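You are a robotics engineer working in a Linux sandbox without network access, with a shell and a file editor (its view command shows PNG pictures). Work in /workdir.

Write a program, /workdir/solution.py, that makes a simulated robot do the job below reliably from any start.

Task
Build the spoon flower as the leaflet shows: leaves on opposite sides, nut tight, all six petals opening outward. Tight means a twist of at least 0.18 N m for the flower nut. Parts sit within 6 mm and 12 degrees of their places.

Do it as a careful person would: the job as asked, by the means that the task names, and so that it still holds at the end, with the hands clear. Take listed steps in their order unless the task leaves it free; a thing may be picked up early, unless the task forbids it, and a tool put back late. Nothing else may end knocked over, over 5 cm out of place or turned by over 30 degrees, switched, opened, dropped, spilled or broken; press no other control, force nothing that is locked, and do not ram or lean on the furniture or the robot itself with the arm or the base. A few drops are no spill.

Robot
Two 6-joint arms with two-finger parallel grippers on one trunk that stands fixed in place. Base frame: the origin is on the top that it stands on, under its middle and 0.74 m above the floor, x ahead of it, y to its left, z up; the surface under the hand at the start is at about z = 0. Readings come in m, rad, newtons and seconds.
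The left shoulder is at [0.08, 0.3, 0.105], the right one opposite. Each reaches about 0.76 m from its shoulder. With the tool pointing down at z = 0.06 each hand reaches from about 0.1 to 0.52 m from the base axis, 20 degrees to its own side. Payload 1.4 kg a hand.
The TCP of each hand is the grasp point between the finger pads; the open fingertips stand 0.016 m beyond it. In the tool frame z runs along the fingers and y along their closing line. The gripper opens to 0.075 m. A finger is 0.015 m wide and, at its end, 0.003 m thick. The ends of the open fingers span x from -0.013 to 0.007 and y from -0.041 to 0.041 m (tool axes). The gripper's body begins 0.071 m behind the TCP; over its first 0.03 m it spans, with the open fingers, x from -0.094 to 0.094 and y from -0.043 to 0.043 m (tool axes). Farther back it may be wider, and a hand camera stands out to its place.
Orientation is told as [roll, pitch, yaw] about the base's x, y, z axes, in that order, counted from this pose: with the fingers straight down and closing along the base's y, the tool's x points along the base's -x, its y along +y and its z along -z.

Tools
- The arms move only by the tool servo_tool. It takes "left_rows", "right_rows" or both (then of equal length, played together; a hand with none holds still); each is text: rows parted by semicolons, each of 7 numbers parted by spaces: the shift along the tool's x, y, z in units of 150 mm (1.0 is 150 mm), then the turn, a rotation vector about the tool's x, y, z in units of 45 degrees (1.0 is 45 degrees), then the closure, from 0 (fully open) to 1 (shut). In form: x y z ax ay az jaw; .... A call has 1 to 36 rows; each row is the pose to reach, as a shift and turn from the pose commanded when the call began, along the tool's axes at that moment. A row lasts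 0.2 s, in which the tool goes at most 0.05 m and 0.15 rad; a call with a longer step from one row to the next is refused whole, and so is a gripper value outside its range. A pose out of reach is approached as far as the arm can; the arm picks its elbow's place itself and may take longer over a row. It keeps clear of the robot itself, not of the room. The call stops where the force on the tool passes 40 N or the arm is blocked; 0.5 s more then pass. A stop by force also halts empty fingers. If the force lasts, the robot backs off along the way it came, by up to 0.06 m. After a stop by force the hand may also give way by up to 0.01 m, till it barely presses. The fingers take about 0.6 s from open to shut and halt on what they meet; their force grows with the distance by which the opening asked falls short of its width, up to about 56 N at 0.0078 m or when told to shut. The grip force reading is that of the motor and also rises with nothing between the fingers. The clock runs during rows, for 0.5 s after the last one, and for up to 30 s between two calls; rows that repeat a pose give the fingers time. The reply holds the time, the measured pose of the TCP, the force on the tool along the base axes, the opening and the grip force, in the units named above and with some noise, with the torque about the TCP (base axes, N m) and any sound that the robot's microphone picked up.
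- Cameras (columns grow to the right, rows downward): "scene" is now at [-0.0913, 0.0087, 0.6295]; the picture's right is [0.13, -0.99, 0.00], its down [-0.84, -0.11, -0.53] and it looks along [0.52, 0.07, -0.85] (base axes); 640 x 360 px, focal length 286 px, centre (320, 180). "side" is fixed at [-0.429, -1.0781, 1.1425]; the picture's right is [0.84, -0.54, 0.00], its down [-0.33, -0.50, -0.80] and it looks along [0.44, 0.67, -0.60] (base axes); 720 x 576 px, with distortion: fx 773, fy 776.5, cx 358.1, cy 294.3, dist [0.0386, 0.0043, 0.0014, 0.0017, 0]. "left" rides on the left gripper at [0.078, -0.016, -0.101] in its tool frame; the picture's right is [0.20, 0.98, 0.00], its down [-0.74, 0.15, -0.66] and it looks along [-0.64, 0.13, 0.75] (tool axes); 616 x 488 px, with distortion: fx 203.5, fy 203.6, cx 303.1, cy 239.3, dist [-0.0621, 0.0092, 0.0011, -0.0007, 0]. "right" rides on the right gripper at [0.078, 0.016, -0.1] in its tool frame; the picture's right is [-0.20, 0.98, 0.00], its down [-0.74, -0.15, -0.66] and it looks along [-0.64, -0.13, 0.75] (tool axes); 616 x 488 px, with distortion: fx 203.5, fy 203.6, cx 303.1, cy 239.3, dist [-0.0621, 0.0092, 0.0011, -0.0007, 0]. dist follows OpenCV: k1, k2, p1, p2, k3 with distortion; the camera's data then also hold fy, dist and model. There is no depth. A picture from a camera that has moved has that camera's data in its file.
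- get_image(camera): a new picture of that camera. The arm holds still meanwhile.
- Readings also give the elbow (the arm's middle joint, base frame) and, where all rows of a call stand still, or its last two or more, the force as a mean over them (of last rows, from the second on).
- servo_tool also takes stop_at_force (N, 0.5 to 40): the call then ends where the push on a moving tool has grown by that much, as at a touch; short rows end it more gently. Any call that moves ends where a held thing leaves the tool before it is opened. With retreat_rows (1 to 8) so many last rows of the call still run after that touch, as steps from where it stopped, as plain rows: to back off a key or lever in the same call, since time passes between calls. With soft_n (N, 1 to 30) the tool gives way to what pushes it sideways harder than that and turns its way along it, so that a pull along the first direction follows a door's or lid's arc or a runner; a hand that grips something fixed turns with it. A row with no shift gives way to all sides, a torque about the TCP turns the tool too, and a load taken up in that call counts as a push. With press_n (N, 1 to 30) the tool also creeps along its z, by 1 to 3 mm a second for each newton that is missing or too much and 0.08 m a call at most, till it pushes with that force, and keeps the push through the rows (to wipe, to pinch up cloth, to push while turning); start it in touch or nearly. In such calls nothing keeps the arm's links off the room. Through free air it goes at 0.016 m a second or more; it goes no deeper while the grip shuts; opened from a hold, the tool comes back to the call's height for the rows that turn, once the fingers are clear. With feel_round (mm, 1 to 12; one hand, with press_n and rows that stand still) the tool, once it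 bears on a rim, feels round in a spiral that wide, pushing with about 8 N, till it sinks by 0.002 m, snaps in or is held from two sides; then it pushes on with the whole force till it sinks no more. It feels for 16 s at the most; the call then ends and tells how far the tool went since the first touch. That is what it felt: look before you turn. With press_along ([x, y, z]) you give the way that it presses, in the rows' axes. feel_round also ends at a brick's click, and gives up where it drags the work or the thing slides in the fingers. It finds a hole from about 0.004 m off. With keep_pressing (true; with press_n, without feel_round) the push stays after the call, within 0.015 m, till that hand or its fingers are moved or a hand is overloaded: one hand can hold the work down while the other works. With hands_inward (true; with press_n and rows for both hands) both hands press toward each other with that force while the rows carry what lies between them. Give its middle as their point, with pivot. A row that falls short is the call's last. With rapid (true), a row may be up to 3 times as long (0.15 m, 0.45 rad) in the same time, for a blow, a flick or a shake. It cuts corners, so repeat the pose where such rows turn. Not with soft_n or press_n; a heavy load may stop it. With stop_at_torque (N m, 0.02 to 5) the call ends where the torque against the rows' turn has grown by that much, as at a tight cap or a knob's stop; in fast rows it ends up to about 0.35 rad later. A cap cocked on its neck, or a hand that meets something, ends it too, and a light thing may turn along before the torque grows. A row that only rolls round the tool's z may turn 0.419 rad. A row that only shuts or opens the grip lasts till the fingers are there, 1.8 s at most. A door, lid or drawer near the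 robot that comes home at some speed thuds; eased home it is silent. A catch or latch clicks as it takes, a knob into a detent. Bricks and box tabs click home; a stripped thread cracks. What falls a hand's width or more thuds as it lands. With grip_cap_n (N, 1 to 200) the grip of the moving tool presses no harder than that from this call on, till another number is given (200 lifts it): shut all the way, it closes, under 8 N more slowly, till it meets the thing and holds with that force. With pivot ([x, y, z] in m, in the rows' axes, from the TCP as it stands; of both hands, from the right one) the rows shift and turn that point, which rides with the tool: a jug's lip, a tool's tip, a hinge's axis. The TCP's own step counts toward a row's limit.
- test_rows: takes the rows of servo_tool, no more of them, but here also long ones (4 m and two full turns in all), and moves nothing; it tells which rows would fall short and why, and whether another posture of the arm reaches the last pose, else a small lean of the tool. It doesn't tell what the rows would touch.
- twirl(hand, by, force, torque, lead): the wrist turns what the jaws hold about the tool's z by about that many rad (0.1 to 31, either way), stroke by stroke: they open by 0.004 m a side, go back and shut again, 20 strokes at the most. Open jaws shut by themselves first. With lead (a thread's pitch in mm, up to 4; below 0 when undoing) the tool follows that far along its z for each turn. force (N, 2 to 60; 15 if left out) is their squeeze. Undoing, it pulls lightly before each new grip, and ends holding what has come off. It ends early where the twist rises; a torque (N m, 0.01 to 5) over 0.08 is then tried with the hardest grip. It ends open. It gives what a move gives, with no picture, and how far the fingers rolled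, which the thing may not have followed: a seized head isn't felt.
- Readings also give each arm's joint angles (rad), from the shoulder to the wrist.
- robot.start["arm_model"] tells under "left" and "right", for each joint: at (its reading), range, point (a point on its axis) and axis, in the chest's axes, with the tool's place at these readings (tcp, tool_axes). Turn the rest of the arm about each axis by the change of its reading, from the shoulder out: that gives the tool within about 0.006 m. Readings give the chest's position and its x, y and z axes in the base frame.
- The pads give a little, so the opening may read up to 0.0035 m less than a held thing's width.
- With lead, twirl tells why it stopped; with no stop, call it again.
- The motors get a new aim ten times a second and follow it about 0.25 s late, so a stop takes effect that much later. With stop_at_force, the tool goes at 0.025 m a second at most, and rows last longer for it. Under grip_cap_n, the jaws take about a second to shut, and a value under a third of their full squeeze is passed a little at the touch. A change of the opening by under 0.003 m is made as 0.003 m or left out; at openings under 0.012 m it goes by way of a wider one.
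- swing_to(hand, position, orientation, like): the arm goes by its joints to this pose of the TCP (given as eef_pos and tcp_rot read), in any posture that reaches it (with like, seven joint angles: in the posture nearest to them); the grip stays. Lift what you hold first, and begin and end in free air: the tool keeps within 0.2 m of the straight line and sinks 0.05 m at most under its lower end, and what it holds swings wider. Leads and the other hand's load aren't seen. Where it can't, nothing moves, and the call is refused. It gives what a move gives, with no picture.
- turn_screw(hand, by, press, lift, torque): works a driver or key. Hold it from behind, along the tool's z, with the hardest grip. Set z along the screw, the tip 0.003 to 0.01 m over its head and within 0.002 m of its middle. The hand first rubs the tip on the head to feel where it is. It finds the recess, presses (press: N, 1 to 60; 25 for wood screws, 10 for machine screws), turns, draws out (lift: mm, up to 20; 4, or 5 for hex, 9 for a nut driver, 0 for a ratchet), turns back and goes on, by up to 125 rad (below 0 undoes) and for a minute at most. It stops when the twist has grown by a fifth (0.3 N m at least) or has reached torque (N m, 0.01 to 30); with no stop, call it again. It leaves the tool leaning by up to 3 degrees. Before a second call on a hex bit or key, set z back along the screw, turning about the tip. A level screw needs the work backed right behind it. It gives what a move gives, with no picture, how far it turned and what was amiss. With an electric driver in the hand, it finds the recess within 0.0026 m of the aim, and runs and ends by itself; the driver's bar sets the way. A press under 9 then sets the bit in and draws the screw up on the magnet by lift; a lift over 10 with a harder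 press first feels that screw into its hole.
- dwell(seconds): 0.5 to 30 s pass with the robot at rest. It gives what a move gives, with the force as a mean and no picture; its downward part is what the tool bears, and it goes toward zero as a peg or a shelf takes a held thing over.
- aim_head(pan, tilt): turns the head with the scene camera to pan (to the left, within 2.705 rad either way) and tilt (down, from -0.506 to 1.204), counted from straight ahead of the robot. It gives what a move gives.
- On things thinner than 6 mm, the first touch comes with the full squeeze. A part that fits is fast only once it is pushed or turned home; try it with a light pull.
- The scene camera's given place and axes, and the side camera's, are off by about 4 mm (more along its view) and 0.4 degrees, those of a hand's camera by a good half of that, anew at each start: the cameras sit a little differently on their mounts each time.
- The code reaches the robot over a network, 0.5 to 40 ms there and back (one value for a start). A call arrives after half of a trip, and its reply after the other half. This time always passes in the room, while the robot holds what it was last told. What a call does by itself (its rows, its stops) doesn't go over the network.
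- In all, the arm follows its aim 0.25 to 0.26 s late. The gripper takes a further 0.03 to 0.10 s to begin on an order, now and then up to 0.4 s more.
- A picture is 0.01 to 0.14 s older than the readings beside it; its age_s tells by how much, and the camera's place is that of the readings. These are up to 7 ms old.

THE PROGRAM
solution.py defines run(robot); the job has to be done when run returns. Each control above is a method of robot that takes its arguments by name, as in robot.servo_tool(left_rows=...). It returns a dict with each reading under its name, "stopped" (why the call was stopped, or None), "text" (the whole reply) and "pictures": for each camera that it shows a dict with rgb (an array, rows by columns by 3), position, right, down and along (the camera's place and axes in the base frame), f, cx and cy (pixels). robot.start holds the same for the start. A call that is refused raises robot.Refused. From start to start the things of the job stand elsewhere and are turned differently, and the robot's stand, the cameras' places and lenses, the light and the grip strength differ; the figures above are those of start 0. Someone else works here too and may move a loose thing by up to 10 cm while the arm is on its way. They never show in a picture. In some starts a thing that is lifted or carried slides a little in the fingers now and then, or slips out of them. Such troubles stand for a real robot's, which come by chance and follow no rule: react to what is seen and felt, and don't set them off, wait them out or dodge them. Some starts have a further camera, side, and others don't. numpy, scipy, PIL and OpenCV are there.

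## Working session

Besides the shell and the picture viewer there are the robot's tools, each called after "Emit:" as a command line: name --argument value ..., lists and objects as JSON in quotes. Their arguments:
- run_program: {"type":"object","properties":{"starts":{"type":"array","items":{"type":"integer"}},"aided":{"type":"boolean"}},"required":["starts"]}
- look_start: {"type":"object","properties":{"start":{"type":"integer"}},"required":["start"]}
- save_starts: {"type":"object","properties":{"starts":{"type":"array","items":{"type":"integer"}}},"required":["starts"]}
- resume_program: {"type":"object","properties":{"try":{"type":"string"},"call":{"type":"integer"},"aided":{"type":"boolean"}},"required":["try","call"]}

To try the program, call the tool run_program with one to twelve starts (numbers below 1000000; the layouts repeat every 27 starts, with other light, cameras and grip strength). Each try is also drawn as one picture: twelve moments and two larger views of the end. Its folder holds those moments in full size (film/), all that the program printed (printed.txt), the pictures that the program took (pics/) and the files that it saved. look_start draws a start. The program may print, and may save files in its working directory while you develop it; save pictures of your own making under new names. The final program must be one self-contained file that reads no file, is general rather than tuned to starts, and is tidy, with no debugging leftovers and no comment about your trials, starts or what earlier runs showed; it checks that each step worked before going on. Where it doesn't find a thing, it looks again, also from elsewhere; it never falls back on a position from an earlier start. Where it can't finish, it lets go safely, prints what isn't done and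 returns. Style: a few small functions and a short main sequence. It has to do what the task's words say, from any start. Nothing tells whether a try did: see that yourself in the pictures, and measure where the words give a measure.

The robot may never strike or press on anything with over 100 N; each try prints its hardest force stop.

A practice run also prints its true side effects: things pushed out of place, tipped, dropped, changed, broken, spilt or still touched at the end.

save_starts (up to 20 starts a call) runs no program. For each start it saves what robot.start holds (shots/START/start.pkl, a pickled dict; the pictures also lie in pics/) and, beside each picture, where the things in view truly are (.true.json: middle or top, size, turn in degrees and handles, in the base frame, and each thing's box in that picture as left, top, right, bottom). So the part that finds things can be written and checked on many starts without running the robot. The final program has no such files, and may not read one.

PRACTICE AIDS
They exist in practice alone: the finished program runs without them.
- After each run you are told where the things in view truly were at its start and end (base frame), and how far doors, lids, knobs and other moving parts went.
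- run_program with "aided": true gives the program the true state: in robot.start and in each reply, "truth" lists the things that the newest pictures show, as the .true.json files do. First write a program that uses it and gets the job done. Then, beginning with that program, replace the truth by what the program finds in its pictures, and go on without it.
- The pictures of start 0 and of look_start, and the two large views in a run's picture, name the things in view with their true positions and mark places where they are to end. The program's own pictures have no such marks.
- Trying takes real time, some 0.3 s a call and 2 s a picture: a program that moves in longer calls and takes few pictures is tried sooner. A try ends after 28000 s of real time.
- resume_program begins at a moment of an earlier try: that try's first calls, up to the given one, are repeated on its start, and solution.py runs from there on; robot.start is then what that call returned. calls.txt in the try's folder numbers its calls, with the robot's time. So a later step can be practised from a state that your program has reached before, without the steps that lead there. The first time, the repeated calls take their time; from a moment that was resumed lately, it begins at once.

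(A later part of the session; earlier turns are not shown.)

```bash
cd /workdir; cat src/e_arm.py src/f_room.py src/g_world.py src/h_grasp.py src/i_try.py
```

```text
# ---------------------------------------------------------------- arms

WIGGLE = np.array([0.4, 0.42, -0.7, 0.8, 0.8, 0.8]) * DEG   # twice this, to and fro, just frees the joints from friction


class Arm:
    """An arm, with the model that turns its readings into true poses."""

    def __init__(self, robot, side):
        self.robot, self.side = robot, side
        self.errors, self.base, self.play = ERROR_MEAN.copy(), np.eye(4), np.zeros(6)
        self.q, self.jaw, self.bias = None, 0.0, np.zeros(6)
        self.read(robot.start)
        self.resume()

    def read(self, reply):
        T = shift(*reply[self.side + "_eef_pos"])
        T[:3, :3] = Rotation.from_euler("xyz", reply[self.side + "_tcp_rot"]).as_matrix()
        q = backward(self.side, T @ DOWN)
        if self.q is not None:
            self.play = np.clip(self.play + np.where(abs(q - self.q) > 0.1 * DEG, q - self.q, 0) / (0.25 * DEG), -1, 1)
        self.q, self.gap, self.reply = q, reply[self.side + "_finger_gap"], reply

    def resume(self):
        """Makes the present pose the commanded one."""
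        self.command = forward(self.side, self.q)
        angles = Rotation.from_matrix((self.command @ DOWN)[:3, :3]).as_euler("xyz")
        self.read(self.robot.swing_to(hand=self.side, position=self.command[:3, 3].tolist(), orientation=angles.tolist()))

    def mount(self):
        return MOUNT[self.side] @ twist(self.errors[-6:])

    def offsets(self, q):
        return self.errors[:6] - self.errors[6:12] * self.play + self.errors[12] * sag(self.side, q)

    def true(self, q):
        return self.base @ forward(self.side, q + self.offsets(q))

    @property
    def pose(self):
        return self.true(self.q)

    def joints(self, T):
        """The readings at which the hand has that true pose."""
        q = backward(self.side, inv(self.base) @ T)
        return q - self.offsets(q - self.errors[:6])

    def send(self, path, **options):
        """Commands one set of joint angles a row."""
        for first in range(0, len(path), 36):
            poses = forward(self.side, np.array(path[first:first + 36]))
            rows = [np.r_[untwist(T) / np.repeat([0.15, np.pi / 4], 3), self.jaw] for T in inv(self.command) @ poses]
            text = "; ".join(" ".join(f"{x:.7f}" for x in row) for row in rows)
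            self.read(self.robot.servo_tool(**{self.side + "_rows": text}, **options))
            self.command = poses[-1]
            if self.reply["stopped"] or any("out of reach" in key for key in self.reply):
                reason = self.reply["stopped"] or "out of reach"
                self.resume()
                raise Failed(f"the {self.side} arm stopped: {reason}")

    def steps(self, path, stride=1.0):
        """The way through these joint angles, cut into rows."""
        rows, last = [], backward(self.side, self.command)
        for q in path:
            T = forward(self.side, np.linspace(last, q, 12))
            moves = np.array([untwist(step) for step in inv(T[:-1]) @ T[1:]])
            size = 11 * max(norm(moves[:, :3], axis=1).max() / 0.04, norm(moves[:, 3:], axis=1).max() / 0.125)
            rows += list(np.linspace(last, q, max(1, int(np.ceil(size / stride))) + 1)[1:])
            last = q
        return rows

    def travel(self, path, stride=1.0):
        self.send(self.steps(path, stride))

    def wiggle(self, path, strength=2.3, fade=4):
        """Follows the path with a slight tremble, which frees the joints from friction and then dies away."""
        sizes = np.r_[np.full(len(path), strength), np.linspace(strength, 1.4, fade + 1)[1:], 0]
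        path = np.array(list(path) + [path[-1]] * (fade + 1))
        size = WIGGLE + [0, abs(sag(self.side, path[-1])[1]), 0, 0, 0, 0]     # a loaded shoulder has more friction
        self.send(path - self.bias + np.outer(sizes * (-1) ** np.arange(len(sizes)), size), rapid=True)

    def settle(self, T, within=0.6 * MM, tries=3):
        """Brings the hand, in free air, exactly to a pose nearby."""
        for _ in range(tries):
            q = self.joints(T)
            self.wiggle(self.steps([q], 0.3), 3.1, 10)
            self.bias = np.clip(self.bias + 0.4 * (self.q - q), -0.7 * DEG, 0.7 * DEG)
            if norm((self.pose - T)[:3, 3]) < within:
                break

    def glide(self, start, end, step=2 * MM, strength=2.3):
        """Moves the hand slowly along a straight line."""
        move = untwist(inv(start) @ end)
        n = max(2, int(np.ceil(max(norm(move[:3]) / step, norm(move[3:]) / (15 * step)))))
        self.wiggle(self.joints(np.array([start @ twist(move * (i + 1) / n) for i in range(n)])), strength)

    def grip(self, gap, force=200):
        """Opens the fingers to that gap, or for 0 shuts them with that force."""
        self.jaw = float(np.clip(1 - gap / 0.075, 0, 1))
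        self.send([backward(self.side, self.command)] * (2 if gap else 6), grip_cap_n=force)

    def look(self):
        return View(self.robot.get_image(camera=self.side)["pictures"][self.side], self)
# ---------------------------------------------------------------- keeping clear of things

def chain(p, q, radius, n):
    """Balls (x, y, z, radius) along a line, from millimetres."""
    return np.c_[np.linspace(p, q, n), np.full(n, radius)] * MM


def finger_balls():
    balls = []
    for z in (14.5, 10, 4, -3, -12, -24, -40, -58):
        radius, back = 1.5 + (16 - z) * 0.116, -8.5 - (16 - z) * 0.89
        balls.append(chain((6.5 - radius, radius, z), (back + radius, radius, z), radius, 5))
    return np.vstack(balls)


FINGER_BALLS = finger_balls()
HAND_BALLS = np.vstack([chain((-16, y, -90), (-86, y, -90), 25, 4) for y in (-25, 0, 25)]
                       + [chain((-44, 0, -125), (-44, 0, -170), 35, 2), chain((0, 0, -130), (70, 0, -130), 14, 4)])
LENS_BALL = np.array([[92, 20, -120, 24]]) * MM
LINK_BALLS = {1: chain((0, 0, 60), (0, 0, 264), 42, 5), 2: np.r_[chain((0, -18, 0), (0, 18, 0), 45, 2),
              chain((-60, 0, 50), (-60, 0, 245), 38, 5)],
              3: np.r_[chain((0, 0, 37), (0, 0, 74), 45, 2), chain((-40, 0, 74), (-70, 0, 74), 31, 2)]}
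GUARD = chain((-20, -40, -90), (-20, 40, -90), 45, 2)   # the hand as the robot's own guard against collisions sees it
POST = np.vstack([chain((0, 0, 10), (0, 0, 50), 50, 2), chain((0, 0, 80), (-120, 0, 450), 30, 10)])


def carry(T, balls):
    centres = apply(T, balls[:, :3])
    return np.concatenate([centres, np.broadcast_to(balls[:, 3:], centres.shape[:-1] + (1,))], -1)


def hand_balls(side, gap):
    finger = FINGER_BALLS + [0, gap / 2, 0, 0]
    return np.vstack([finger, finger * [1, -1, 1, 1], HAND_BALLS, LENS_BALL * [1, 1 if side == "right" else -1, 1, 1]])


def body(arm, q, gap):
    """Balls that cover the hand, and others that cover the arm."""
    F = frames(arm.side, q + arm.offsets(q))
    links = np.concatenate([carry(arm.base @ F[j], balls) for j, balls in LINK_BALLS.items()], -2)
    return carry(arm.base @ F[-1], hand_balls(arm.side, gap)), links


def apart(balls, others):
    """The least distance between two sets of balls."""
    centres = norm(balls[..., :, None, :3] - others[..., None, :, :3], axis=-1)
    return (centres - balls[..., :, None, 3] - others[..., None, :, 3]).min((-1, -2))


class Space:
    """The free space of one arm, as things stand."""

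    def __init__(self, arm, other, points, limits):
        self.arm, self.tree, self.limits = arm, cKDTree(points), limits
        bases = [chain(s / MM - [0, 0, 85], s / MM, 73, 3) for s in SHOULDER.values()]
        self.fixed, self.other = np.vstack([POST] + bases), np.array([[0, 0, -9, 0]])
        if other:
            hand, links = body(other, other.q, other.gap)
            self.other = np.vstack([hand[:2 * len(FINGER_BALLS):7], hand[2 * len(FINGER_BALLS):], links])

    def free(self, balls):
        """How far the balls are from the things and from the bench."""
        distance = self.tree.query(balls[..., :3], distance_upper_bound=0.09)[0]
        return (np.minimum(distance, balls[..., 2]) - balls[..., 3]).min(-1)

    def clearance(self, q, gap, load=None):
        """The room left at these joint angles; all but the fingers need 8 mm more."""
        hand, links = body(self.arm, q, gap)
        fingers, bulk = np.split(hand, [2 * len(FINGER_BALLS)], -2)
        outer = np.concatenate([fingers[..., ::7, :], bulk], -2)
        whole = np.concatenate([outer, links], -2)
        inside = np.minimum(whole[..., :3] - self.limits[0], self.limits[1] - whole[..., :3]).min(-1) - whole[..., 3]
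        guard = np.concatenate([outer, carry(self.arm.true(q), GUARD)], -2)
        room = [self.free(bulk), self.free(links), apart(guard, self.fixed), apart(guard, links[..., :5, :]),
                apart(links[..., 5:, :], self.fixed), apart(whole, self.other) - 10 * MM, inside.min(-1)]
        room = np.minimum(np.min(room, 0) - 8 * MM, self.free(fingers))
        if load is not None:
            load = carry(self.arm.true(q), load)
            room = np.min([room, self.free(load), apart(load[..., ::5, :], np.r_[self.fixed, self.other])], 0)
        return np.where(slack(q) > 0, room, -1)

    def advance(self, a, b, gap, load, ends, margin):
        """How far the straight way between joint angles stays clear by the margin, or near its ends by what they have."""
        q = np.linspace(a, b, 2 + int(abs(b - a).max() / 0.04))
        tips = forward(self.arm.side, q)[:, :3, 3]
        need = np.min([np.minimum(room - MM + 12 * margin * norm(tips - at, axis=1), margin) for at, room in ends], 0)
        for first in range(0, len(q), 12):
            tight = np.flatnonzero(self.clearance(q[first:first + 12], gap, load) < need[first:first + 12])
            if len(tight):
                return q[max(0, first + tight[0] - 2)]
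        return b

    def route(self, start, goal, gap, load=None):
        """Joint angles that lead to the goal: two trees of free ways grow, mostly upward, till they meet."""
        side, pair = self.arm.side, np.array([start, goal])
        ends = list(zip(forward(side, pair)[:, :3, 3], self.clearance(pair, gap, load)))
        for margin in 15 * MM, 8 * MM, 2 * MM:
            advance = functools.partial(self.advance, gap=gap, load=load, ends=ends, margin=margin)
            trees, new = [[[start]], [[goal]]], [start]
            for attempt in range(200):
                grown, facing = trees[attempt % 2], trees[1 - attempt % 2]
                if attempt:
                    way = grown[RNG.integers(len(grown)) * RNG.integers(2)]
                    raised = shift(*RNG.normal(0, 0.02 + attempt * 5e-4, 2), RNG.uniform(0.02, 0.2)) @ forward(side, way[-1])
                    aim = np.clip(backward(side, raised) + RNG.normal(0, attempt * 3e-3, 6), LOW + 0.1, HIGH - 0.1)
                    new = way + [advance(way[-1], aim)]
                    if norm(new[-1] - way[-1]) < 0.05:
                        continue
                    grown.append(new)
                rest = min(facing, key=lambda way: norm(way[-1] - new[-1]))
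                end = advance(rest[-1], new[-1])
                if end is new[-1]:
                    way = (new + rest[::-1])[::1 - 2 * (attempt % 2)]
                    for i in range(len(way)):
                        far = next((k for k in range(len(way) - 1, i + 1, -1) if advance(way[i], way[k]) is way[k]), i + 1)
                        del way[i + 1:far]
                    return way[1:]
                if norm(end - rest[-1]) > 0.05:
                    facing.append(rest + [end])
        raise Failed(f"no free way for the {side} arm")
# ---------------------------------------------------------------- what is known of the bench

class Part:
    def __init__(self, kind, T):
        self.kind, self.shape, self.T = kind, SHAPES[kind], T
        self.built, self.arm, self.hold = False, None, None

    @property
    def middle(self):
        return apply(self.T, self.shape.middle)[0]

    def load(self):
        """Balls that cover the part, in the frame of the hand that holds it."""
        points = apply(self.hold, thin(self.shape.skin, 5 * MM))
        return np.c_[points, np.full(len(points), MM)]


class World:
    def __init__(self, robot):
        self.robot, self.left, self.right = robot, Arm(robot, "left"), Arm(robot, "right")
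        self.arms, self.parts, self.stand = (self.left, self.right), [], None
        self.clutter, self.limits = np.array([[0, 0, -1.0]]), np.array([[-0.35, -0.8, -1], [0.9, 0.9, 2]])

    def other(self, arm):
        return self.right if arm is self.left else self.left

    def held(self, arm):
        return next((part for part in self.parts if part.arm is arm), None)

    def space(self, arm, without=(), alone=False):
        """The arm's free space; alone, the other arm is taken to be out of the way."""
        for part in self.parts:
            if part.arm:
                part.T = part.arm.pose @ part.hold
        things = [part for part in self.parts if part.arm is not arm and part not in without]
        points = np.vstack([self.clutter] + [apply(part.T, part.shape.skin) for part in things])
        return Space(arm, None if alone else self.other(arm), points, self.limits)

    def move(self, arm, T):
        """Takes the hand to a pose along a free way, sending the other arm off if it is in the way."""
        part, goal = self.held(arm), arm.joints(T)
        load = part.load() if part else None
        room = [self.space(arm, alone=alone).clearance(goal, arm.gap, load) for alone in (False, True)]
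        if room[1] < -2 * MM:
            raise Failed(f"the {arm.side} arm has no room where it is to go")
        if room[0] < min(room[1], 10 * MM):
            self.park(self.other(arm))
        try:
            way = self.space(arm).route(arm.q, goal, arm.gap, load)
        except Failed:
            self.park(self.other(arm))
            way = self.space(arm).route(arm.q, goal, arm.gap, load)
        for q in way:
            arm.travel([q])

    def park(self, arm):
        """Folds the arm up, turned away from the other one."""
        part = self.held(arm)
        load, space = part.load() if part else None, self.space(arm)
        sign = 1 if arm is self.left else -1
        folded = np.array([[sign * pan, -20, 75, 80, 0, 0] for pan in (25, 10, 0, -10)]) * DEG
        for q in space.route(arm.q, folded[np.minimum(space.clearance(folded, arm.gap, load), 0.02).argmax()], arm.gap, load):
            arm.travel([q])
# ---------------------------------------------------------------- choosing a grasp

PAD = shift(2 * MM, 0, 11.5 * MM)      # the spot on the finger pads that meets a part
BOWL = np.array([21.3, 0, 50.1])       # where a petal is widest
WIDTH = {"sleeve": 16 * MM, "leaf": 18 * MM, "holder": 47.2 * MM, "disc": 30 * MM, "nut": 25 * MM, "petal": 37 * MM}
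SPARE, LIFT = 12 * MM, 35 * MM         # how much wider than a part the fingers open, and from how high they come
LYING = {"leaf": turn("y", 20 * DEG), "petal": turn("y", 58 * DEG)}


@functools.cache
def grasps(kind):
    """Poses of the hand in the part's frame."""
    around = np.arange(0, 360, 12)
    spots, yaws, tilts = {
        "sleeve": ([(0, 0, 18), (0, 0, 25)], around, np.arange(0, 91, 9)),
        "leaf": ([(0, 0, 6), (0, 0, 8.5)], (-150, -30, 30, 150), np.arange(-20, 66, 5)),
        "holder": ([(0, 0, 12.5)], np.arange(30, 360, 60), np.arange(-10, 46, 5)),
        "disc": ([(0, 0, 7.7)], around, np.arange(0, 41, 5)),
        "nut": ([(0, 0, 19)], around, np.arange(0, 41, 5)),
        "petal": ([BOWL], (0, 180), np.arange(-180, 180, 4)),
    }[kind]
    poses = np.array([shift(*np.array(spot) * MM) @ pointing(yaw * DEG, tilt * DEG) @ inv(PAD)
                      for spot in spots for yaw in yaws for tilt in tilts])
    balls = carry(poses, hand_balls("left", WIDTH[kind] + 4 * MM))
    return poses[(cKDTree(SHAPES[kind].skin).query(balls[..., :3])[0] - balls[..., 3]).min(1) > MM]


def room_at(space, poses, gap, load=None):
    """The clearance at these hand poses; out of easy reach it is negative."""
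    q = space.arm.joints(poses)
    room, near = np.full(poses.shape[:-2], -1.0), slack(q) > 4 * DEG
    if near.any():
        room[near] = space.clearance(q[near], gap, load)
    return room


def room_to_pick(space, poses, width):
    """The clearance while the hand comes down to these poses and shuts."""
    room = room_at(space, poses, width + SPARE)
    for lift, gap in (LIFT, width + SPARE), (LIFT / 3, width + SPARE), (0, width):
        good = room > -2 * MM
        room[good] = np.minimum(room[good], room_at(space, shift(z=lift) @ poses[good], gap))
    return room


def resting(kind, x, y, yaw, lean=None):
    """The pose of a part that rests on the bench."""
    lean = LYING.get(kind, np.eye(4)) if lean is None else lean
    middle = apply(lean, SHAPES[kind].middle)[0]
    return shift(x, y) @ turn("z", yaw) @ shift(-middle[0], -middle[1], -apply(lean, SHAPES[kind].points)[:, 2].min()) @ lean


def better_place(world, part, wanted):
    """An arm, a grasp and a place to put the part, from where the left hand can take it as wanted."""
    width, best = WIDTH[part.kind], (-np.inf, None)
    spaces = {arm: world.space(arm, [part], alone=True) for arm in world.arms}
    rooms = {arm: room_to_pick(space, part.T @ grasps(part.kind), width) for arm, space in spaces.items()}
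    least = min(MM, max(room.max() for room in rooms.values()) - MM)
    if least < -3 * MM:
        raise Failed(f"no room to take a {part.kind}")
    lean = turn("y", np.pi / 2) if part.kind == "sleeve" and abs(part.T[2, 2]) < 0.5 else None
    for attempt in range(600):
        place = resting(part.kind, RNG.uniform(0.12, 0.5), RNG.uniform(-0.2, 0.5), RNG.uniform(0, 2 * np.pi), lean)
        if spaces[world.left].tree.query(apply(place, part.shape.skin[::10]))[0].min() < 22 * MM:
            continue
        after = min(room_to_pick(spaces[world.left], place @ wanted[::1 + len(wanted) // 40], width).max(), 3 * MM)
        for arm, room in rooms.items():
            good = np.flatnonzero(room >= least)
            good = RNG.permutation(good)[:40]
            there = room_to_pick(spaces[arm], place @ grasps(part.kind)[good], width)
            merit = np.minimum(room[good], 5 * MM) + np.minimum(there, 3 * MM) + max(after, -0.02) - norm(place[:2, 3] - [0.3, 0.2]) / 200
            if len(good) and there[merit.argmax()] > 0 and merit.max() > best[0]:
                best = merit.max(), (arm, grasps(part.kind)[good[merit.argmax()]], place, after > 0)
        if attempt > 60 and best[1] and best[1][3]:
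            break
    if not best[1]:
        raise Failed(f"no place for a {part.kind}")
    return best[1][:3]
def viewpoint(world, arm, point, direction, screens):
    """Joint angles from which the arm's camera best tells where the point lies along that direction."""
    q = RNG.uniform(LOW + 0.1, HIGH - 0.1, (40000, 6))
    q[:, 0] = heading(point - SHOULDER[arm.side]) + RNG.normal(0, 0.4, len(q))
    C = arm.true(q) @ arm.mount()
    P, D = np.einsum("nji,nj->ni", C[:, :3, :3], point - C[:, :3, 3]), np.einsum("nji,j->ni", C[:, :3, :3], direction)
    rise = unit(C[:, :3, 3] - point)[:, 2]
    good = (P[:, 2] > 0.07) & (abs(P[:, :2]) < [1.0, 0.75] * P[:, 2:]).all(1) & (rise > 0.15) & (rise < 0.65)
    q, C, P, D = q[good], C[good], P[good], D[good]
    merit = norm(np.cross(unit(P), D), axis=1) ** 3 / np.maximum(P[:, 2], 0.11)
    best = np.argsort(-merit)[:300]
    for i in best[world.space(arm).clearance(q[best], arm.gap) > 8 * MM]:
        near = point + np.r_[np.eye(3), -np.eye(3)] * 6 * MM
        if not any(solid.hides(apply(inv(S), C[i, :3, 3])[0], apply(inv(S), near), 0).any()
                   for solids, S in screens + [(hand_solids(arm.gap), arm.true(q[i]))] for solid in solids):
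            return q[i]
    raise Failed("no place to watch from")


PINCHES = np.array([shift(z=13 * MM) @ turn("x", lean * DEG) @ turn("z", roll * DEG) @ inv(PAD)
                    for lean in range(-90, 91, 15) for roll in (-90, 90)])


def plan_regrasp(world, part, wanted):
    left, right = world.arms
    n = 40000
    q = RNG.uniform(LOW + 0.15, HIGH - 0.15, (n, 6))
    q[:, 0] = RNG.uniform(-1.5, -0.3, n)
    P = left.true(q) @ part.hold
    P = P[(abs(P[:, :3, 3] - [0.3, 0, 0.2]) < [0.15, 0.2, 0.12]).all(1)].repeat(8, 0)
    new, pinch = wanted[RNG.integers(len(wanted), size=len(P))], PINCHES[RNG.integers(len(PINCHES), size=len(P))]
    hands = [(left, P @ inv(part.hold)), (left, P @ new), (right, P @ pinch)]
    ease = np.min([slack(arm.joints(T @ shift(z=-back))) for arm, T in hands for back in (0, 0.03)], 0)
    good = np.flatnonzero(ease > 8 * DEG)[:400]
    room = np.min([room_at(world.space(arm, [part], True), T[good], 0.05) for arm, T in hands], 0)
    first, second, vice = [np.concatenate(body(arm, arm.joints(T[good]), 0.04), -2)[:, ::2] for arm, T in hands]
    merit = np.min([room, apart(first, vice), apart(second, vice)], 0).clip(max=0.02) + 0.03 * np.minimum(ease[good], 0.4) - 0.02 * P[good, 2, 3]
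    i = good[merit.argmax()]
    print("regrasp", len(P), len(good), P[i, :3, 3], ease[i] / DEG, room[merit.argmax()], apart(first, vice)[merit.argmax()], apart(second, vice)[merit.argmax()], [arm.joints(T[i]) / DEG for arm, T in hands])
    return P[i], new[i], pinch[i]
```

```bash
cd /workdir; cat xlib.py x2.py x1.py mock.py mock2.py truth.py mont.py viz.py old_views.py t13.py t3.py
```

```text
import sys,pickle,os,time; sys.path.insert(0,'/workdir')
from viz import over,crop
from mont import mont
np.set_printoptions(precision=2,suppress=True,linewidth=200)
NAME={'stem sleeve':'sleeve','spoon leaf':'leaf','petal holder':'holder','centre disc':'disc','flower nut':'nut','spoon petal':'petal'}
U6=np.array([MM]*3+[DEG]*3); IMS=[];LAB=[];VIEW=[]
def truth_pose(t):
    k=NAME[t['name']]; return k,shift(*t['centre'])@turn('z',t['yaw']*DEG)@turn('y',t['tilt']*DEG)@shift(*-SHAPES[k].middle)
def snap(a,tgt,label='',half=0.045,shapes=()):
    v=a.look(); VIEW[:]=[v]; IMS.append(crop(v,tgt,half,300,[(apply(T,outline(SHAPES[k],T,v)[0]),(0,0,255)) for k,T in shapes])); LAB.append(label); return v
def tell(w,k,p,label=''):
    tr=w.robot.get_image(camera='scene')['truth']; t=min([t for t in tr if NAME.get(t['name'],t['name'])==k],key=lambda t:norm(np.array(t['centre'][:len(p)])-p)); print(label,k,t['centre'],t['yaw'],t['tilt']); return t
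def setup(robot):
    w=World(robot); err,W,P=pickle.load(open('/workdir/err25.pkl','rb'))
    for a in w.arms: a.errors=err[a.side]; a.base=W
    w.clutter=np.vstack([P[(P[:,2]>0.05)&((P[:,0]>0.53)|(P[:,1]<-0.33))]]+[shift(*c)[:3,3]+np.mgrid[-a:a:.004,-b:b:.004,.005:.011:.005].reshape(3,-1).T for c,a,b in(((.37,.28,0),.135,.075),((.363,-.072,0),.14,.085))])
    w.clutter=np.vstack([w.clutter,np.mgrid[.3:.46:.008,-.62:-.335:.008,0:.05:.008].reshape(3,-1).T])
    w.limits=np.array([[-0.35,-0.8,-1],[0.8,0.49,2]])
    w.stand=Part('stand',shift(0.36,0.095,0)@turn('z',-np.pi/2)); w.stand.built=True
    w.parts=[w.stand]+[Part(*truth_pose(t)) for t in robot.get_image(camera='scene')['truth'] if t['name'] in NAME]
    for p in w.parts: p.built=norm(p.middle[:2]-[0.36,0.095])<0.05
    print(len(w.parts),'parts'); return w
def take(w,a,part,g,force=30):
    G=part.T@g; U=shift(z=LIFT)@G; a.grip(WIDTH[part.kind]+SPARE); w.move(a,U); a.settle(U,1.5*MM); N=shift(z=0.008)@G; a.glide(U,N,0.004); a.settle(N,1.5*MM,5); a.glide(N,G)
    if norm((a.pose-G)[:3,3])>2*MM: a.settle(G,2*MM,4)
    miss=(inv(G)@a.pose)[:3,3]/MM; a.grip(0,force); print(' take',a.side,part.kind,'gap',a.gap,'miss',miss,'tilt',round(np.arccos(-g[2,2])/DEG))
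    part.arm,part.hold=a,inv(a.pose)@part.T; part.hold=shift(y=-apply(part.hold,apply(g@PAD,[0,0,0]))[0,1])@part.hold; a.glide(G,shift(z=0.04)@G,0.008)
    v=a.look(); T,sc=fit(part.shape,a.pose@part.hold,[v],[1.5*MM]*3+[3*DEG]*3,(6,4,3,2,2,1.5)); print('  in hand',untwist(inv(a.pose@part.hold)@T)/U6,round(sc,2))
    if a.gap<WIDTH[part.kind]-4*MM: raise Failed('missed')
def put(w,a,part,place):
    G=shift(z=MM)@place@inv(part.hold); U=shift(z=LIFT)@G; w.move(a,U); a.glide(U,G); a.grip(WIDTH[part.kind]+SPARE); part.arm=None; part.T=place; a.glide(G,U,0.008)
def fetch(w,part,wanted,merit):
    for i in range(3):
        room=room_to_pick(w.space(w.left,[part],True),part.T@wanted,WIDTH[part.kind])
        if room.max()>0.5*MM: return take(w,w.left,part,wanted[(np.minimum(room,4*MM)/MM+merit-99*(room<0.5*MM)).argmax()])
        t=time.time(); a,g,place=better_place(w,part,wanted); print('stage',place[:2,3],time.time()-t); take(w,a,part,g); put(w,a,part,place)
PECKS=[(0,0)]+[p[:2] for p in ring(1.7,0,6)]+[p[:2] for p in ring(3.2,0,12)]
def peck(L,A,depth,pecks=PECKS):
    for p in pecks:
        top=shift(*np.array(p)*MM)@A; L.settle(top,tries=1); z=L.pose[2,3]; low=shift(z=-depth)@top; L.glide(top,low,0.0015); lag=depth-(z-L.pose[2,3]); print('   peck',np.round(p,1),'lag',round(lag/MM,1),(L.pose-low)[:2,3]/MM)
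        if lag<2.5*MM: top[:2,3]=L.pose[:2,3]; return top
        L.glide(low,top,0.004)
    raise Failed('peck')
def lower(L,A,steps,stop=0.004,z0=0):
    B=B0=shift(z=-z0)@A
    for dz in steps:
        B=shift(z=-dz)@A; L.glide(B0,B,0.0015); B0=B; print('  ',dz,(L.pose-B)[:3,3]/MM,L.reply['left_contact_force'])
        if (L.pose-B)[2,3]>stop: break
    return B
def thread(w,part,yaws,prefer,depths,let=True):
    L=w.left; g=grasps(part.kind); P=shift(0.36,0.095,0.194)@turn('z',np.array(yaws)*DEG); q=L.joints(P[:,None]@g)
    tilt=np.arccos(-g[:,2,2])/DEG; sl=np.minimum(slack(q),slack(L.joints(shift(z=0.012)@P[:,None]@g)))/DEG
    sc=np.minimum(sl,8)-abs(tilt-prefer)*0.1-abs(q[...,4])/DEG*0.02; ok=sl.max(0)>4
    fetch(w,part,g[ok],sc.max(0)[ok]); q=L.joints(P@inv(part.hold)); P=P[(np.minimum(slack(q)/DEG,8)-abs(q[...,4])/DEG*0.02).argmax()]
    A=P@inv(part.hold); w.move(L,shift(z=0.012)@A); L.settle(A); snap(L,P[:3,3],part.kind,shapes=[(part.kind,L.pose@part.hold),('stand',w.stand.T)])
    A=peck(L,A,depths[0]); B=lower(L,A,depths[1:],z0=depths[0]); snap(L,L.pose[:3,3],'low',0.06)
    if let:
        L.grip(WIDTH[part.kind]+SPARE); part.arm=None; w.robot.dwell(seconds=0.5); part.T=truth_pose(tell(w,part.kind,(L.pose@part.hold)[:3,3]-[0,0,0.005]))[1]; part.built=True; L.glide(B,B@shift(z=-0.045),0.01)
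    return B
def loose(w,k): return [p for p in w.parts if p.kind==k and not p.built]
def run(robot):
    w=setup(robot)
    try: main(w,w.left,w.right)
    finally:
        if IMS: mont(IMS,6,'/workdir/v/a.png',1,LAB)
def alpha(g): return np.arctan2(g[...,0,2],-g[...,2,2])/DEG
def socket(w,k): return shift(0.36,0.095,0.152)@turn('z',(HY+60*k)*DEG)@shift(0.0205,0,0.0045)
def wanted_for(w,S):
    g=grasps('petal'); sp=w.space(w.left,[],True); room=np.min([room_at(sp,shift(z=z)@S@g,gap) for z,gap in((0,0.047),(0.025,0.037))],0)
    sl=slack(w.left.joints(shift(z=0.025)@S@g))/DEG; ok=(room>2*MM)&(sl>6); print('alphas',alpha(g[ok]).round()); return g[ok]
def insert(w,part,S):
    L,R=w.arms; H=inv(part.hold); A=shift(z=0.018)@S@H; w.move(L,shift(z=0.01)@A); L.settle(A); tip=apply(S,[0,0,0.016])[0]
    R.grip(0.004); q=viewpoint(w,R,tip,S[:3,0],[(hand_solids(L.gap),L.pose),(SHAPES['nut'].solids,shift(0.36,0.095,0.178))]); w.move(R,R.true(q))
    sh=[('petal',L.pose@part.hold),('holder',shift(0.36,0.095,0.152)@turn('z',HY*DEG))]
    snap(R,tip,'R',0.03); IMS.append(crop(VIEW[0],tip,0.06,300,[(apply(T,outline(SHAPES[k],T,VIEW[0])[0]),(0,0,255)) for k,T in sh])); LAB.append(''); snap(L,tip+[0,0,0.02],'L',0.06,sh)
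    A=peck(L,A,0.011); B=lower(L,A,(0.016,0.02),z0=0.011); snap(R,tip,'in',0.03)
    L.grip(0.047); part.arm=None; part.T=S; part.built=True; L.glide(B,B@shift(z=-0.04),0.008); snap(R,tip,'free',0.06); tell(w,'petal',apply(S,SHAPES['petal'].middle)[0]); print(apply(S,SHAPES['petal'].middle))
def regrasp(w,part,wanted):
    L,R=w.arms; P,new,pinch=plan_regrasp(w,part,wanted); w.move(L,P@inv(part.hold)); L.settle(P@inv(part.hold),2*MM); P=L.pose@part.hold
    V=P@pinch; R.grip(0.024); w.move(R,V@shift(z=-0.03)); R.settle(V@shift(z=-0.03),1.5*MM); R.glide(V@shift(z=-0.03),V); R.settle(V,1*MM); snap(R,P[:3,3],'vice',0.05,[('petal',P)])
    R.grip(0,40); print('vice gap',R.gap); T=L.pose; L.grip(0.049); part.arm,part.hold=R,inv(R.pose)@P; L.glide(T,T@shift(z=-0.03),0.008); snap(R,P[:3,3],'held',0.07,[('petal',R.pose@part.hold)])
    G=R.pose@part.hold@new; w.move(L,G@shift(z=-0.03)); L.settle(G@shift(z=-0.03),1.5*MM); snap(L,apply(P,BOWL*MM)[0],'before',0.06,[('petal',R.pose@part.hold)]); L.glide(G@shift(z=-0.03),G); L.settle(G,1*MM); L.grip(0,40); print('gap',L.gap)
    part.arm,part.hold=L,inv(L.pose)@R.pose@part.hold; T=R.pose; R.grip(0.024); R.glide(T,T@shift(z=-0.03),0.008); snap(R,P[:3,3],'after',0.07,[('petal',L.pose@part.hold)])
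def petal(w,k,part):
    L=w.left; S=socket(w,k); g=wanted_for(w,S); sp=w.space(L,[part],True); room=room_to_pick(sp,part.T@g,0.037)
    if room.max()>0.5*MM: take(w,L,part,g[(np.minimum(room,3*MM)/MM+alpha(g)*0.02).argmax()],40)
    else:
        a=grasps('petal'); room=room_to_pick(sp,part.T@a,0.037); take(w,L,part,a[(np.minimum(room,3*MM)/MM-abs(alpha(a)-50)*0.02).argmax()],40); regrasp(w,part,g)
    print('alpha',alpha(inv(part.hold))); insert(w,part,S)
def near(w,x,y): return min(loose(w,'petal'),key=lambda p:norm(p.middle[:2]-[x,y]))
HY=-34
def main(w,L,R):
    R.jaw=0.95; L.grip(0.045); T=L.pose; L.glide(T,T@shift(z=-0.04),0.008); tip=apply(socket(w,0),[0,0,0.03])[0]; snap(R,tip,'free',0.06); tell(w,'petal',tip)
    part=near(w,0.431,0.383); g=wanted_for(w,socket(w,3)); sp=w.space(L,[part],True)
    a=grasps('petal'); room=room_to_pick(sp,part.T@a,0.037); take(w,L,part,a[(np.minimum(room,3*MM)/MM-abs(alpha(a)-50)*0.02).argmax()],40); regrasp(w,part,g)
    print('alpha',alpha(inv(part.hold))); P=L.pose@part.hold; t=tell(w,'petal',P[:3,3]); print(apply(P,SHAPES['petal'].middle),Rotation.from_matrix(P[:3,:3]).as_euler('ZYX')/DEG)
    snap(L,P[:3,3],'L',0.07,[('petal',P)])
"""dry run: python3 mock.py START  (kinematics only, pictures are stale)"""
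import sys,pickle,numpy as np,runpy,time
from scipy.spatial.transform import Rotation as Rot
from truth import things
import core
class Mock:
    class Refused(Exception): pass
    def __init__(s,n):
        s.start=pickle.load(open(f'/workdir/shots/{n}/start.pkl','rb')); s.truth=things(n); s.T={}; s.gap={'left':.075,'right':.075}; s.calls=0; s.t=0
        for h in s.gap:
            T=core.shift(*s.start[h+'_eef_pos']); T[:3,:3]=Rot.from_euler('xyz',s.start[h+'_tcp_rot']).as_matrix(); s.T[h]=T@core.DOWN
    def reply(s):
        r={'stopped':None,'text':'','time_s':s.t}; s.calls+=1
        for h,T in s.T.items(): r.update({h+'_eef_pos':T[:3,3].tolist(),h+'_tcp_rot':Rot.from_matrix((T@core.DOWN)[:3,:3]).as_euler('xyz').tolist(),h+'_finger_gap':s.gap[h],h+'_finger_force':0,h+'_contact_force':[0,0,0],h+'_wrist_torque':[0,0,0]})
        return r
    def swing_to(s,**k): return s.reply()
    def dwell(s,**k): return s.reply()
    def aim_head(s,**k): return s.reply()
    def servo_tool(s,rapid=False,**k):
        for h in s.T:
            if h+'_rows' in k:
                R=np.array([r.split() for r in k[h+'_rows'].split(';')],float); assert len(R)<=36; P=[s.T[h]]+[s.T[h]@core.twist(r[:6]*np.repeat([.15,np.pi/4],3)) for r in R]
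                for a,b in zip(P,P[1:]):
                    d=core.untwist(np.linalg.inv(a)@b); assert np.linalg.norm(d[:3])<.05*(1+2*rapid) and np.linalg.norm(d[3:])<.15*(1+2*rapid),d
                    if core.slack(core.backward(h,b))<0: print('mock: beyond limits',core.backward(h,b)/core.DEG)
                s.T[h]=P[-1]; s.gap[h]=max(0.075*(1-R[-1,6]),0.05 if R[-1,6]==1 else 0); s.t+=.2*len(R)+.5
        return s.reply()
    def get_image(s,camera):
        p=dict(s.start['pictures'][camera])
        if camera in s.T:
            C=s.T[camera]@core.MOUNT[camera]; p.update(position=C[:3,3],right=C[:3,0],down=C[:3,1],along=C[:3,2])
        return {'pictures':{camera:p},'truth':s.truth}
if __name__=='__main__':
    m=Mock(int(sys.argv[1])); t=time.time(); runpy.run_path('/workdir/solution.py')['run'](m); print('calls',m.calls,'sim',m.t,'real',time.time()-t)
# mock with the assembled state of start 25
import mock,runpy,time,numpy as np,core
m=mock.Mock(25); t0=time.time()
new={'stem sleeve':[([.36,.095,z],0) for z in(.038,.086,.134)],'spoon leaf':[([.326,.115,.127],150),([.394,.075,.079],-30)],'petal holder':[([.36,.095,.161],-34)],'centre disc':[([.36,.095,.174],0)],'flower nut':[([.36,.095,.191],0)]}
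m.truth=[t for t in m.truth if t['name'] not in new]+[dict(name=k,centre=c,yaw=y,tilt=0) for k,v in new.items() for c,y in v]
m.T['left']=core.shift(.36,.095,.2)@core.pointing(-0.6,0.5); m.T['right']=core.forward('right',np.array([-25,-20,75,80,0,0])*core.DEG)
for h,T in m.T.items(): m.start[h+'_eef_pos']=T[:3,3]; m.start[h+'_tcp_rot']=core.Rotation.from_matrix((T@core.DOWN)[:3,:3]).as_euler('xyz')
runpy.run_path('/workdir/solution.py')['run'](m); print('calls',m.calls,'sim',m.t,'real',time.time()-t0)
import json,glob,sys
def things(s):
    T={}
    for f in sorted(glob.glob(f'/workdir/shots/{s}/pics/*.true.json')):
        for t in json.load(open(f))['things']:
            T[(t['name'],tuple(t['centre']))]=t
    return sorted(T.values(),key=lambda t:t['name'])
if __name__=='__main__':
  for s in sys.argv[1:]:
    print('--',s)
    for t in things(s):
        print('  %-13s'%t['name'],t['centre'],'yaw',t['yaw'],'tilt',t['tilt'],{k:v for k,v in t.items() if k not in('name','centre','yaw','tilt','box','size','foot_top_z')} or '')
import sys,cv2,numpy as np
def mont(files,cols,out,scale=1.0,labels=None):
    ims=[]
    for i,f in enumerate(files):
        im=cv2.imread(f) if isinstance(f,str) else f
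        if scale!=1: im=cv2.resize(im,None,fx=scale,fy=scale,interpolation=cv2.INTER_CUBIC if scale>1 else cv2.INTER_AREA)
        im=im.copy()
        if labels: cv2.putText(im,str(labels[i]),(5,18),0,0.55,(0,255,255),1,cv2.LINE_AA)
        ims.append(im)
    h=max(i.shape[0] for i in ims); w=max(i.shape[1] for i in ims)
    rows=(len(ims)+cols-1)//cols
    M=np.zeros((rows*h,cols*w,3),np.uint8)
    for k,i in enumerate(ims): M[k//cols*h:k//cols*h+i.shape[0],k%cols*w:k%cols*w+i.shape[1]]=i
    cv2.imwrite(out,M)
if __name__=='__main__':
    import os
    mont(sys.argv[4:],int(sys.argv[2]),sys.argv[1],float(sys.argv[3]),[os.path.basename(f) for f in sys.argv[4:]])
from core import *
from mont import mont
def crop(v,tgt,half=0.04,size=380,marks=(),gamma=0.8):
    """upright virtual view centred on tgt; marks: list of (points3d,colour)"""
    tgt=np.array(tgt,float); z=unit(tgt-v.eye); dist=norm(tgt-v.eye); x=unit(np.cross(z,[0,0,1.])); y=np.cross(z,x)
    u=(np.arange(size)-size/2+.5)/(size/2)*half; U,W=np.meshgrid(u,u)
    px=v.project(tgt+U[...,None]*x+W[...,None]*y).astype(np.float32)
    im=cv2.remap(np.ascontiguousarray(v.rgb[:,:,::-1]),px[...,0],px[...,1],cv2.INTER_CUBIC); im=(255*(im/255.)**gamma).astype(np.uint8)
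    for P,c in marks:
        d=np.atleast_2d(P)-v.eye; s=dist/(d@z); a=((d@x)*s/half*size/2+size/2-.5); b=((d@y)*s/half*size/2+size/2-.5)
        for i,j in zip(a,b):
            if abs(i)<1e4 and abs(j)<1e4: cv2.circle(im,(int(i*16),int(j*16)),14,c,-1,cv2.LINE_AA,4)
    return im
def over(v,shape,T,half=0.04,size=380,tgt=None,screens=()):
    tgt=apply(T,shape.points.mean(0))[0] if tgt is None else tgt
    return crop(v,tgt,half,size,[(apply(T,outline(shape,T,v,screens)[0]),(0,0,255))])
from core import *
import pickle,kin
class FakeArm:
    def __init__(s,side): s.side=side; s.errors=ERROR_MEAN.copy(); s.play=np.zeros(6); s.gap=0.075; s.q=None; s.base=np.eye(4)
    def mount(s): return MOUNT[s.side]@twist(s.errors[-6:])
def load_old(run,arms):
    L=pickle.load(open(run+'/log.pkl','rb')); V=[]
    for i,(n,k,r) in enumerate(L):
        if n=='get_image':
            if k['camera'] in arms:
                p=dict(r['pictures'][k['camera']],rgb=cv2.imread(f'{run}/im/{i:04d}.png')[:,:,::-1].copy()); v=View(p,arms[k['camera']]); v.i=i; v.k=k; V.append(v)
        else:
            for h,a in arms.items():
                q=kin.canon(h,r[h+'_joint angles']); a.gap=r[h+'_finger_gap']
                if a.q is not None: a.play=np.clip(a.play+(q-a.q)/(0.25*DEG),-1,1)
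                a.q=q
    return V
if __name__=='__main__':
    import time
    arms={h:FakeArm(h) for h in('left','right')}
    V=load_old('runs/005_start25',arms)+load_old('runs/006_start25',arms)
    for sub in(V[0:70:4],V[1:70:4],V[2:70:4],V):
        for a in arms.values(): a.errors=ERROR_MEAN.copy()
        for v in V: v.noise[:]=0; v.place()
        t=time.time(); e,X=calibrate(list(arms.values()),sub); print(len(sub),e,len(X),time.time()-t)
        for a in arms.values(): print(a.side,a.errors[:12]/DEG,a.errors[12],a.errors[13:16]/MM,a.errors[16:]/DEG)
        print('noise',np.std([v.noise for v in sub],0)/DEG)
    pickle.dump((arms,V,X),open('cal25.pkl','wb'))
from core import *
import pickle,sys,old_views; sys.modules['__main__'].FakeArm=old_views.FakeArm
from mont import mont
arms,V,X=pickle.load(open('cal25.pkl','rb')); err,W,P=pickle.load(open('err25.pkl','rb'))
for a in arms.values(): a.base=W
for v in V: v.place()
print(np.array([np.r_[v.eye,v.T[2,2]] for v in V[:70:4]]).T)
g=np.mgrid[0.75:-0.12:-0.0015,0.6:-0.65:-0.0015]; G=np.dstack([g[0],g[1],np.full(g[0].shape,0.008)])
S=[]
for v in V[:70:3]:
    px=v.project(G); im=sample(v.rgb.astype(np.float32),px); ok=v.inside(px)&(norm(G-v.eye,axis=-1)<0.6)
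    mask=np.full(v.rgb.shape[:2],1,np.float32)
    for s in hand_solids(v.gap): cv2.fillConvexPoly(mask,cv2.convexHull(v.project(apply(v.hand,s.points)).astype(np.int32)),0)
    ok&=sample(cv2.erode(mask,np.ones((15,15))),px)>0.5; im[~ok]=np.nan; S.append(im)
S=np.array(S); M=np.nan_to_num(np.nanmedian(S,0)); D=np.nan_to_num(np.nanmedian(abs(S-M),0))
mont([M[...,::-1].astype(np.uint8),np.clip(D*6,0,255)[...,::-1].astype(np.uint8)],2,'v/b.png')
from viz import *
from old_views import FakeArm,load_old
import pickle,os,sys
from truth import things
SH={'stem sleeve':Shape([drum(8,-18,18)],[ring(5.2,18)]),'centre disc':Shape([drum(15,-4,4)],[ring(5,4)]),'flower nut':Shape([drum(8,-13,0),drum(12.5,0,13)]),'petal holder':Shape([drum(26,-9,-5,36)])}
def coarse(S,c,vs):
    g=np.arange(-14,14.1,1.5)*MM; G=np.stack(np.meshgrid(g,g,g[5:-5]),-1).reshape(-1,3); sc=np.zeros(len(G))
    for v in vs:
        pt,n=outline(S,shift(*c),v)
        if len(pt)<10: continue
        pt,n=pt[::3],n[::3]
        px=v.project(pt+c+G[:,None]); T=tones(v)
        sc+=np.sqrt(norm(sample(T,px+n)-sample(T,px-n),axis=-1)).mean(1)
    return c+G[sc.argmax()]
for s in (25,0):
  arms,V,X=pickle.load(open(f'cal{s}.pkl','rb'))
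  for t in things(s):
    if t['name'] not in SH : continue
    c=np.array(t['centre']); S=SH[t['name']]
    for side in arms:
        vs=sorted([v for v in V if v.inside(v.project(c),30) and v.arm.side==side],key=lambda v:norm(v.eye-c))[:14]
        if len(vs)<5: continue
        p=coarse(S,c,vs); T,q=fit(S,shift(*p),vs,[3*MM]*3+[0.01*DEG]*3,(2,2,1.5,1.5))
        print(s,t['name'],c/MM,side,len(vs),(T[:3,3]-c)/MM,q.round(2),round(norm(vs[0].eye-c),2))
```

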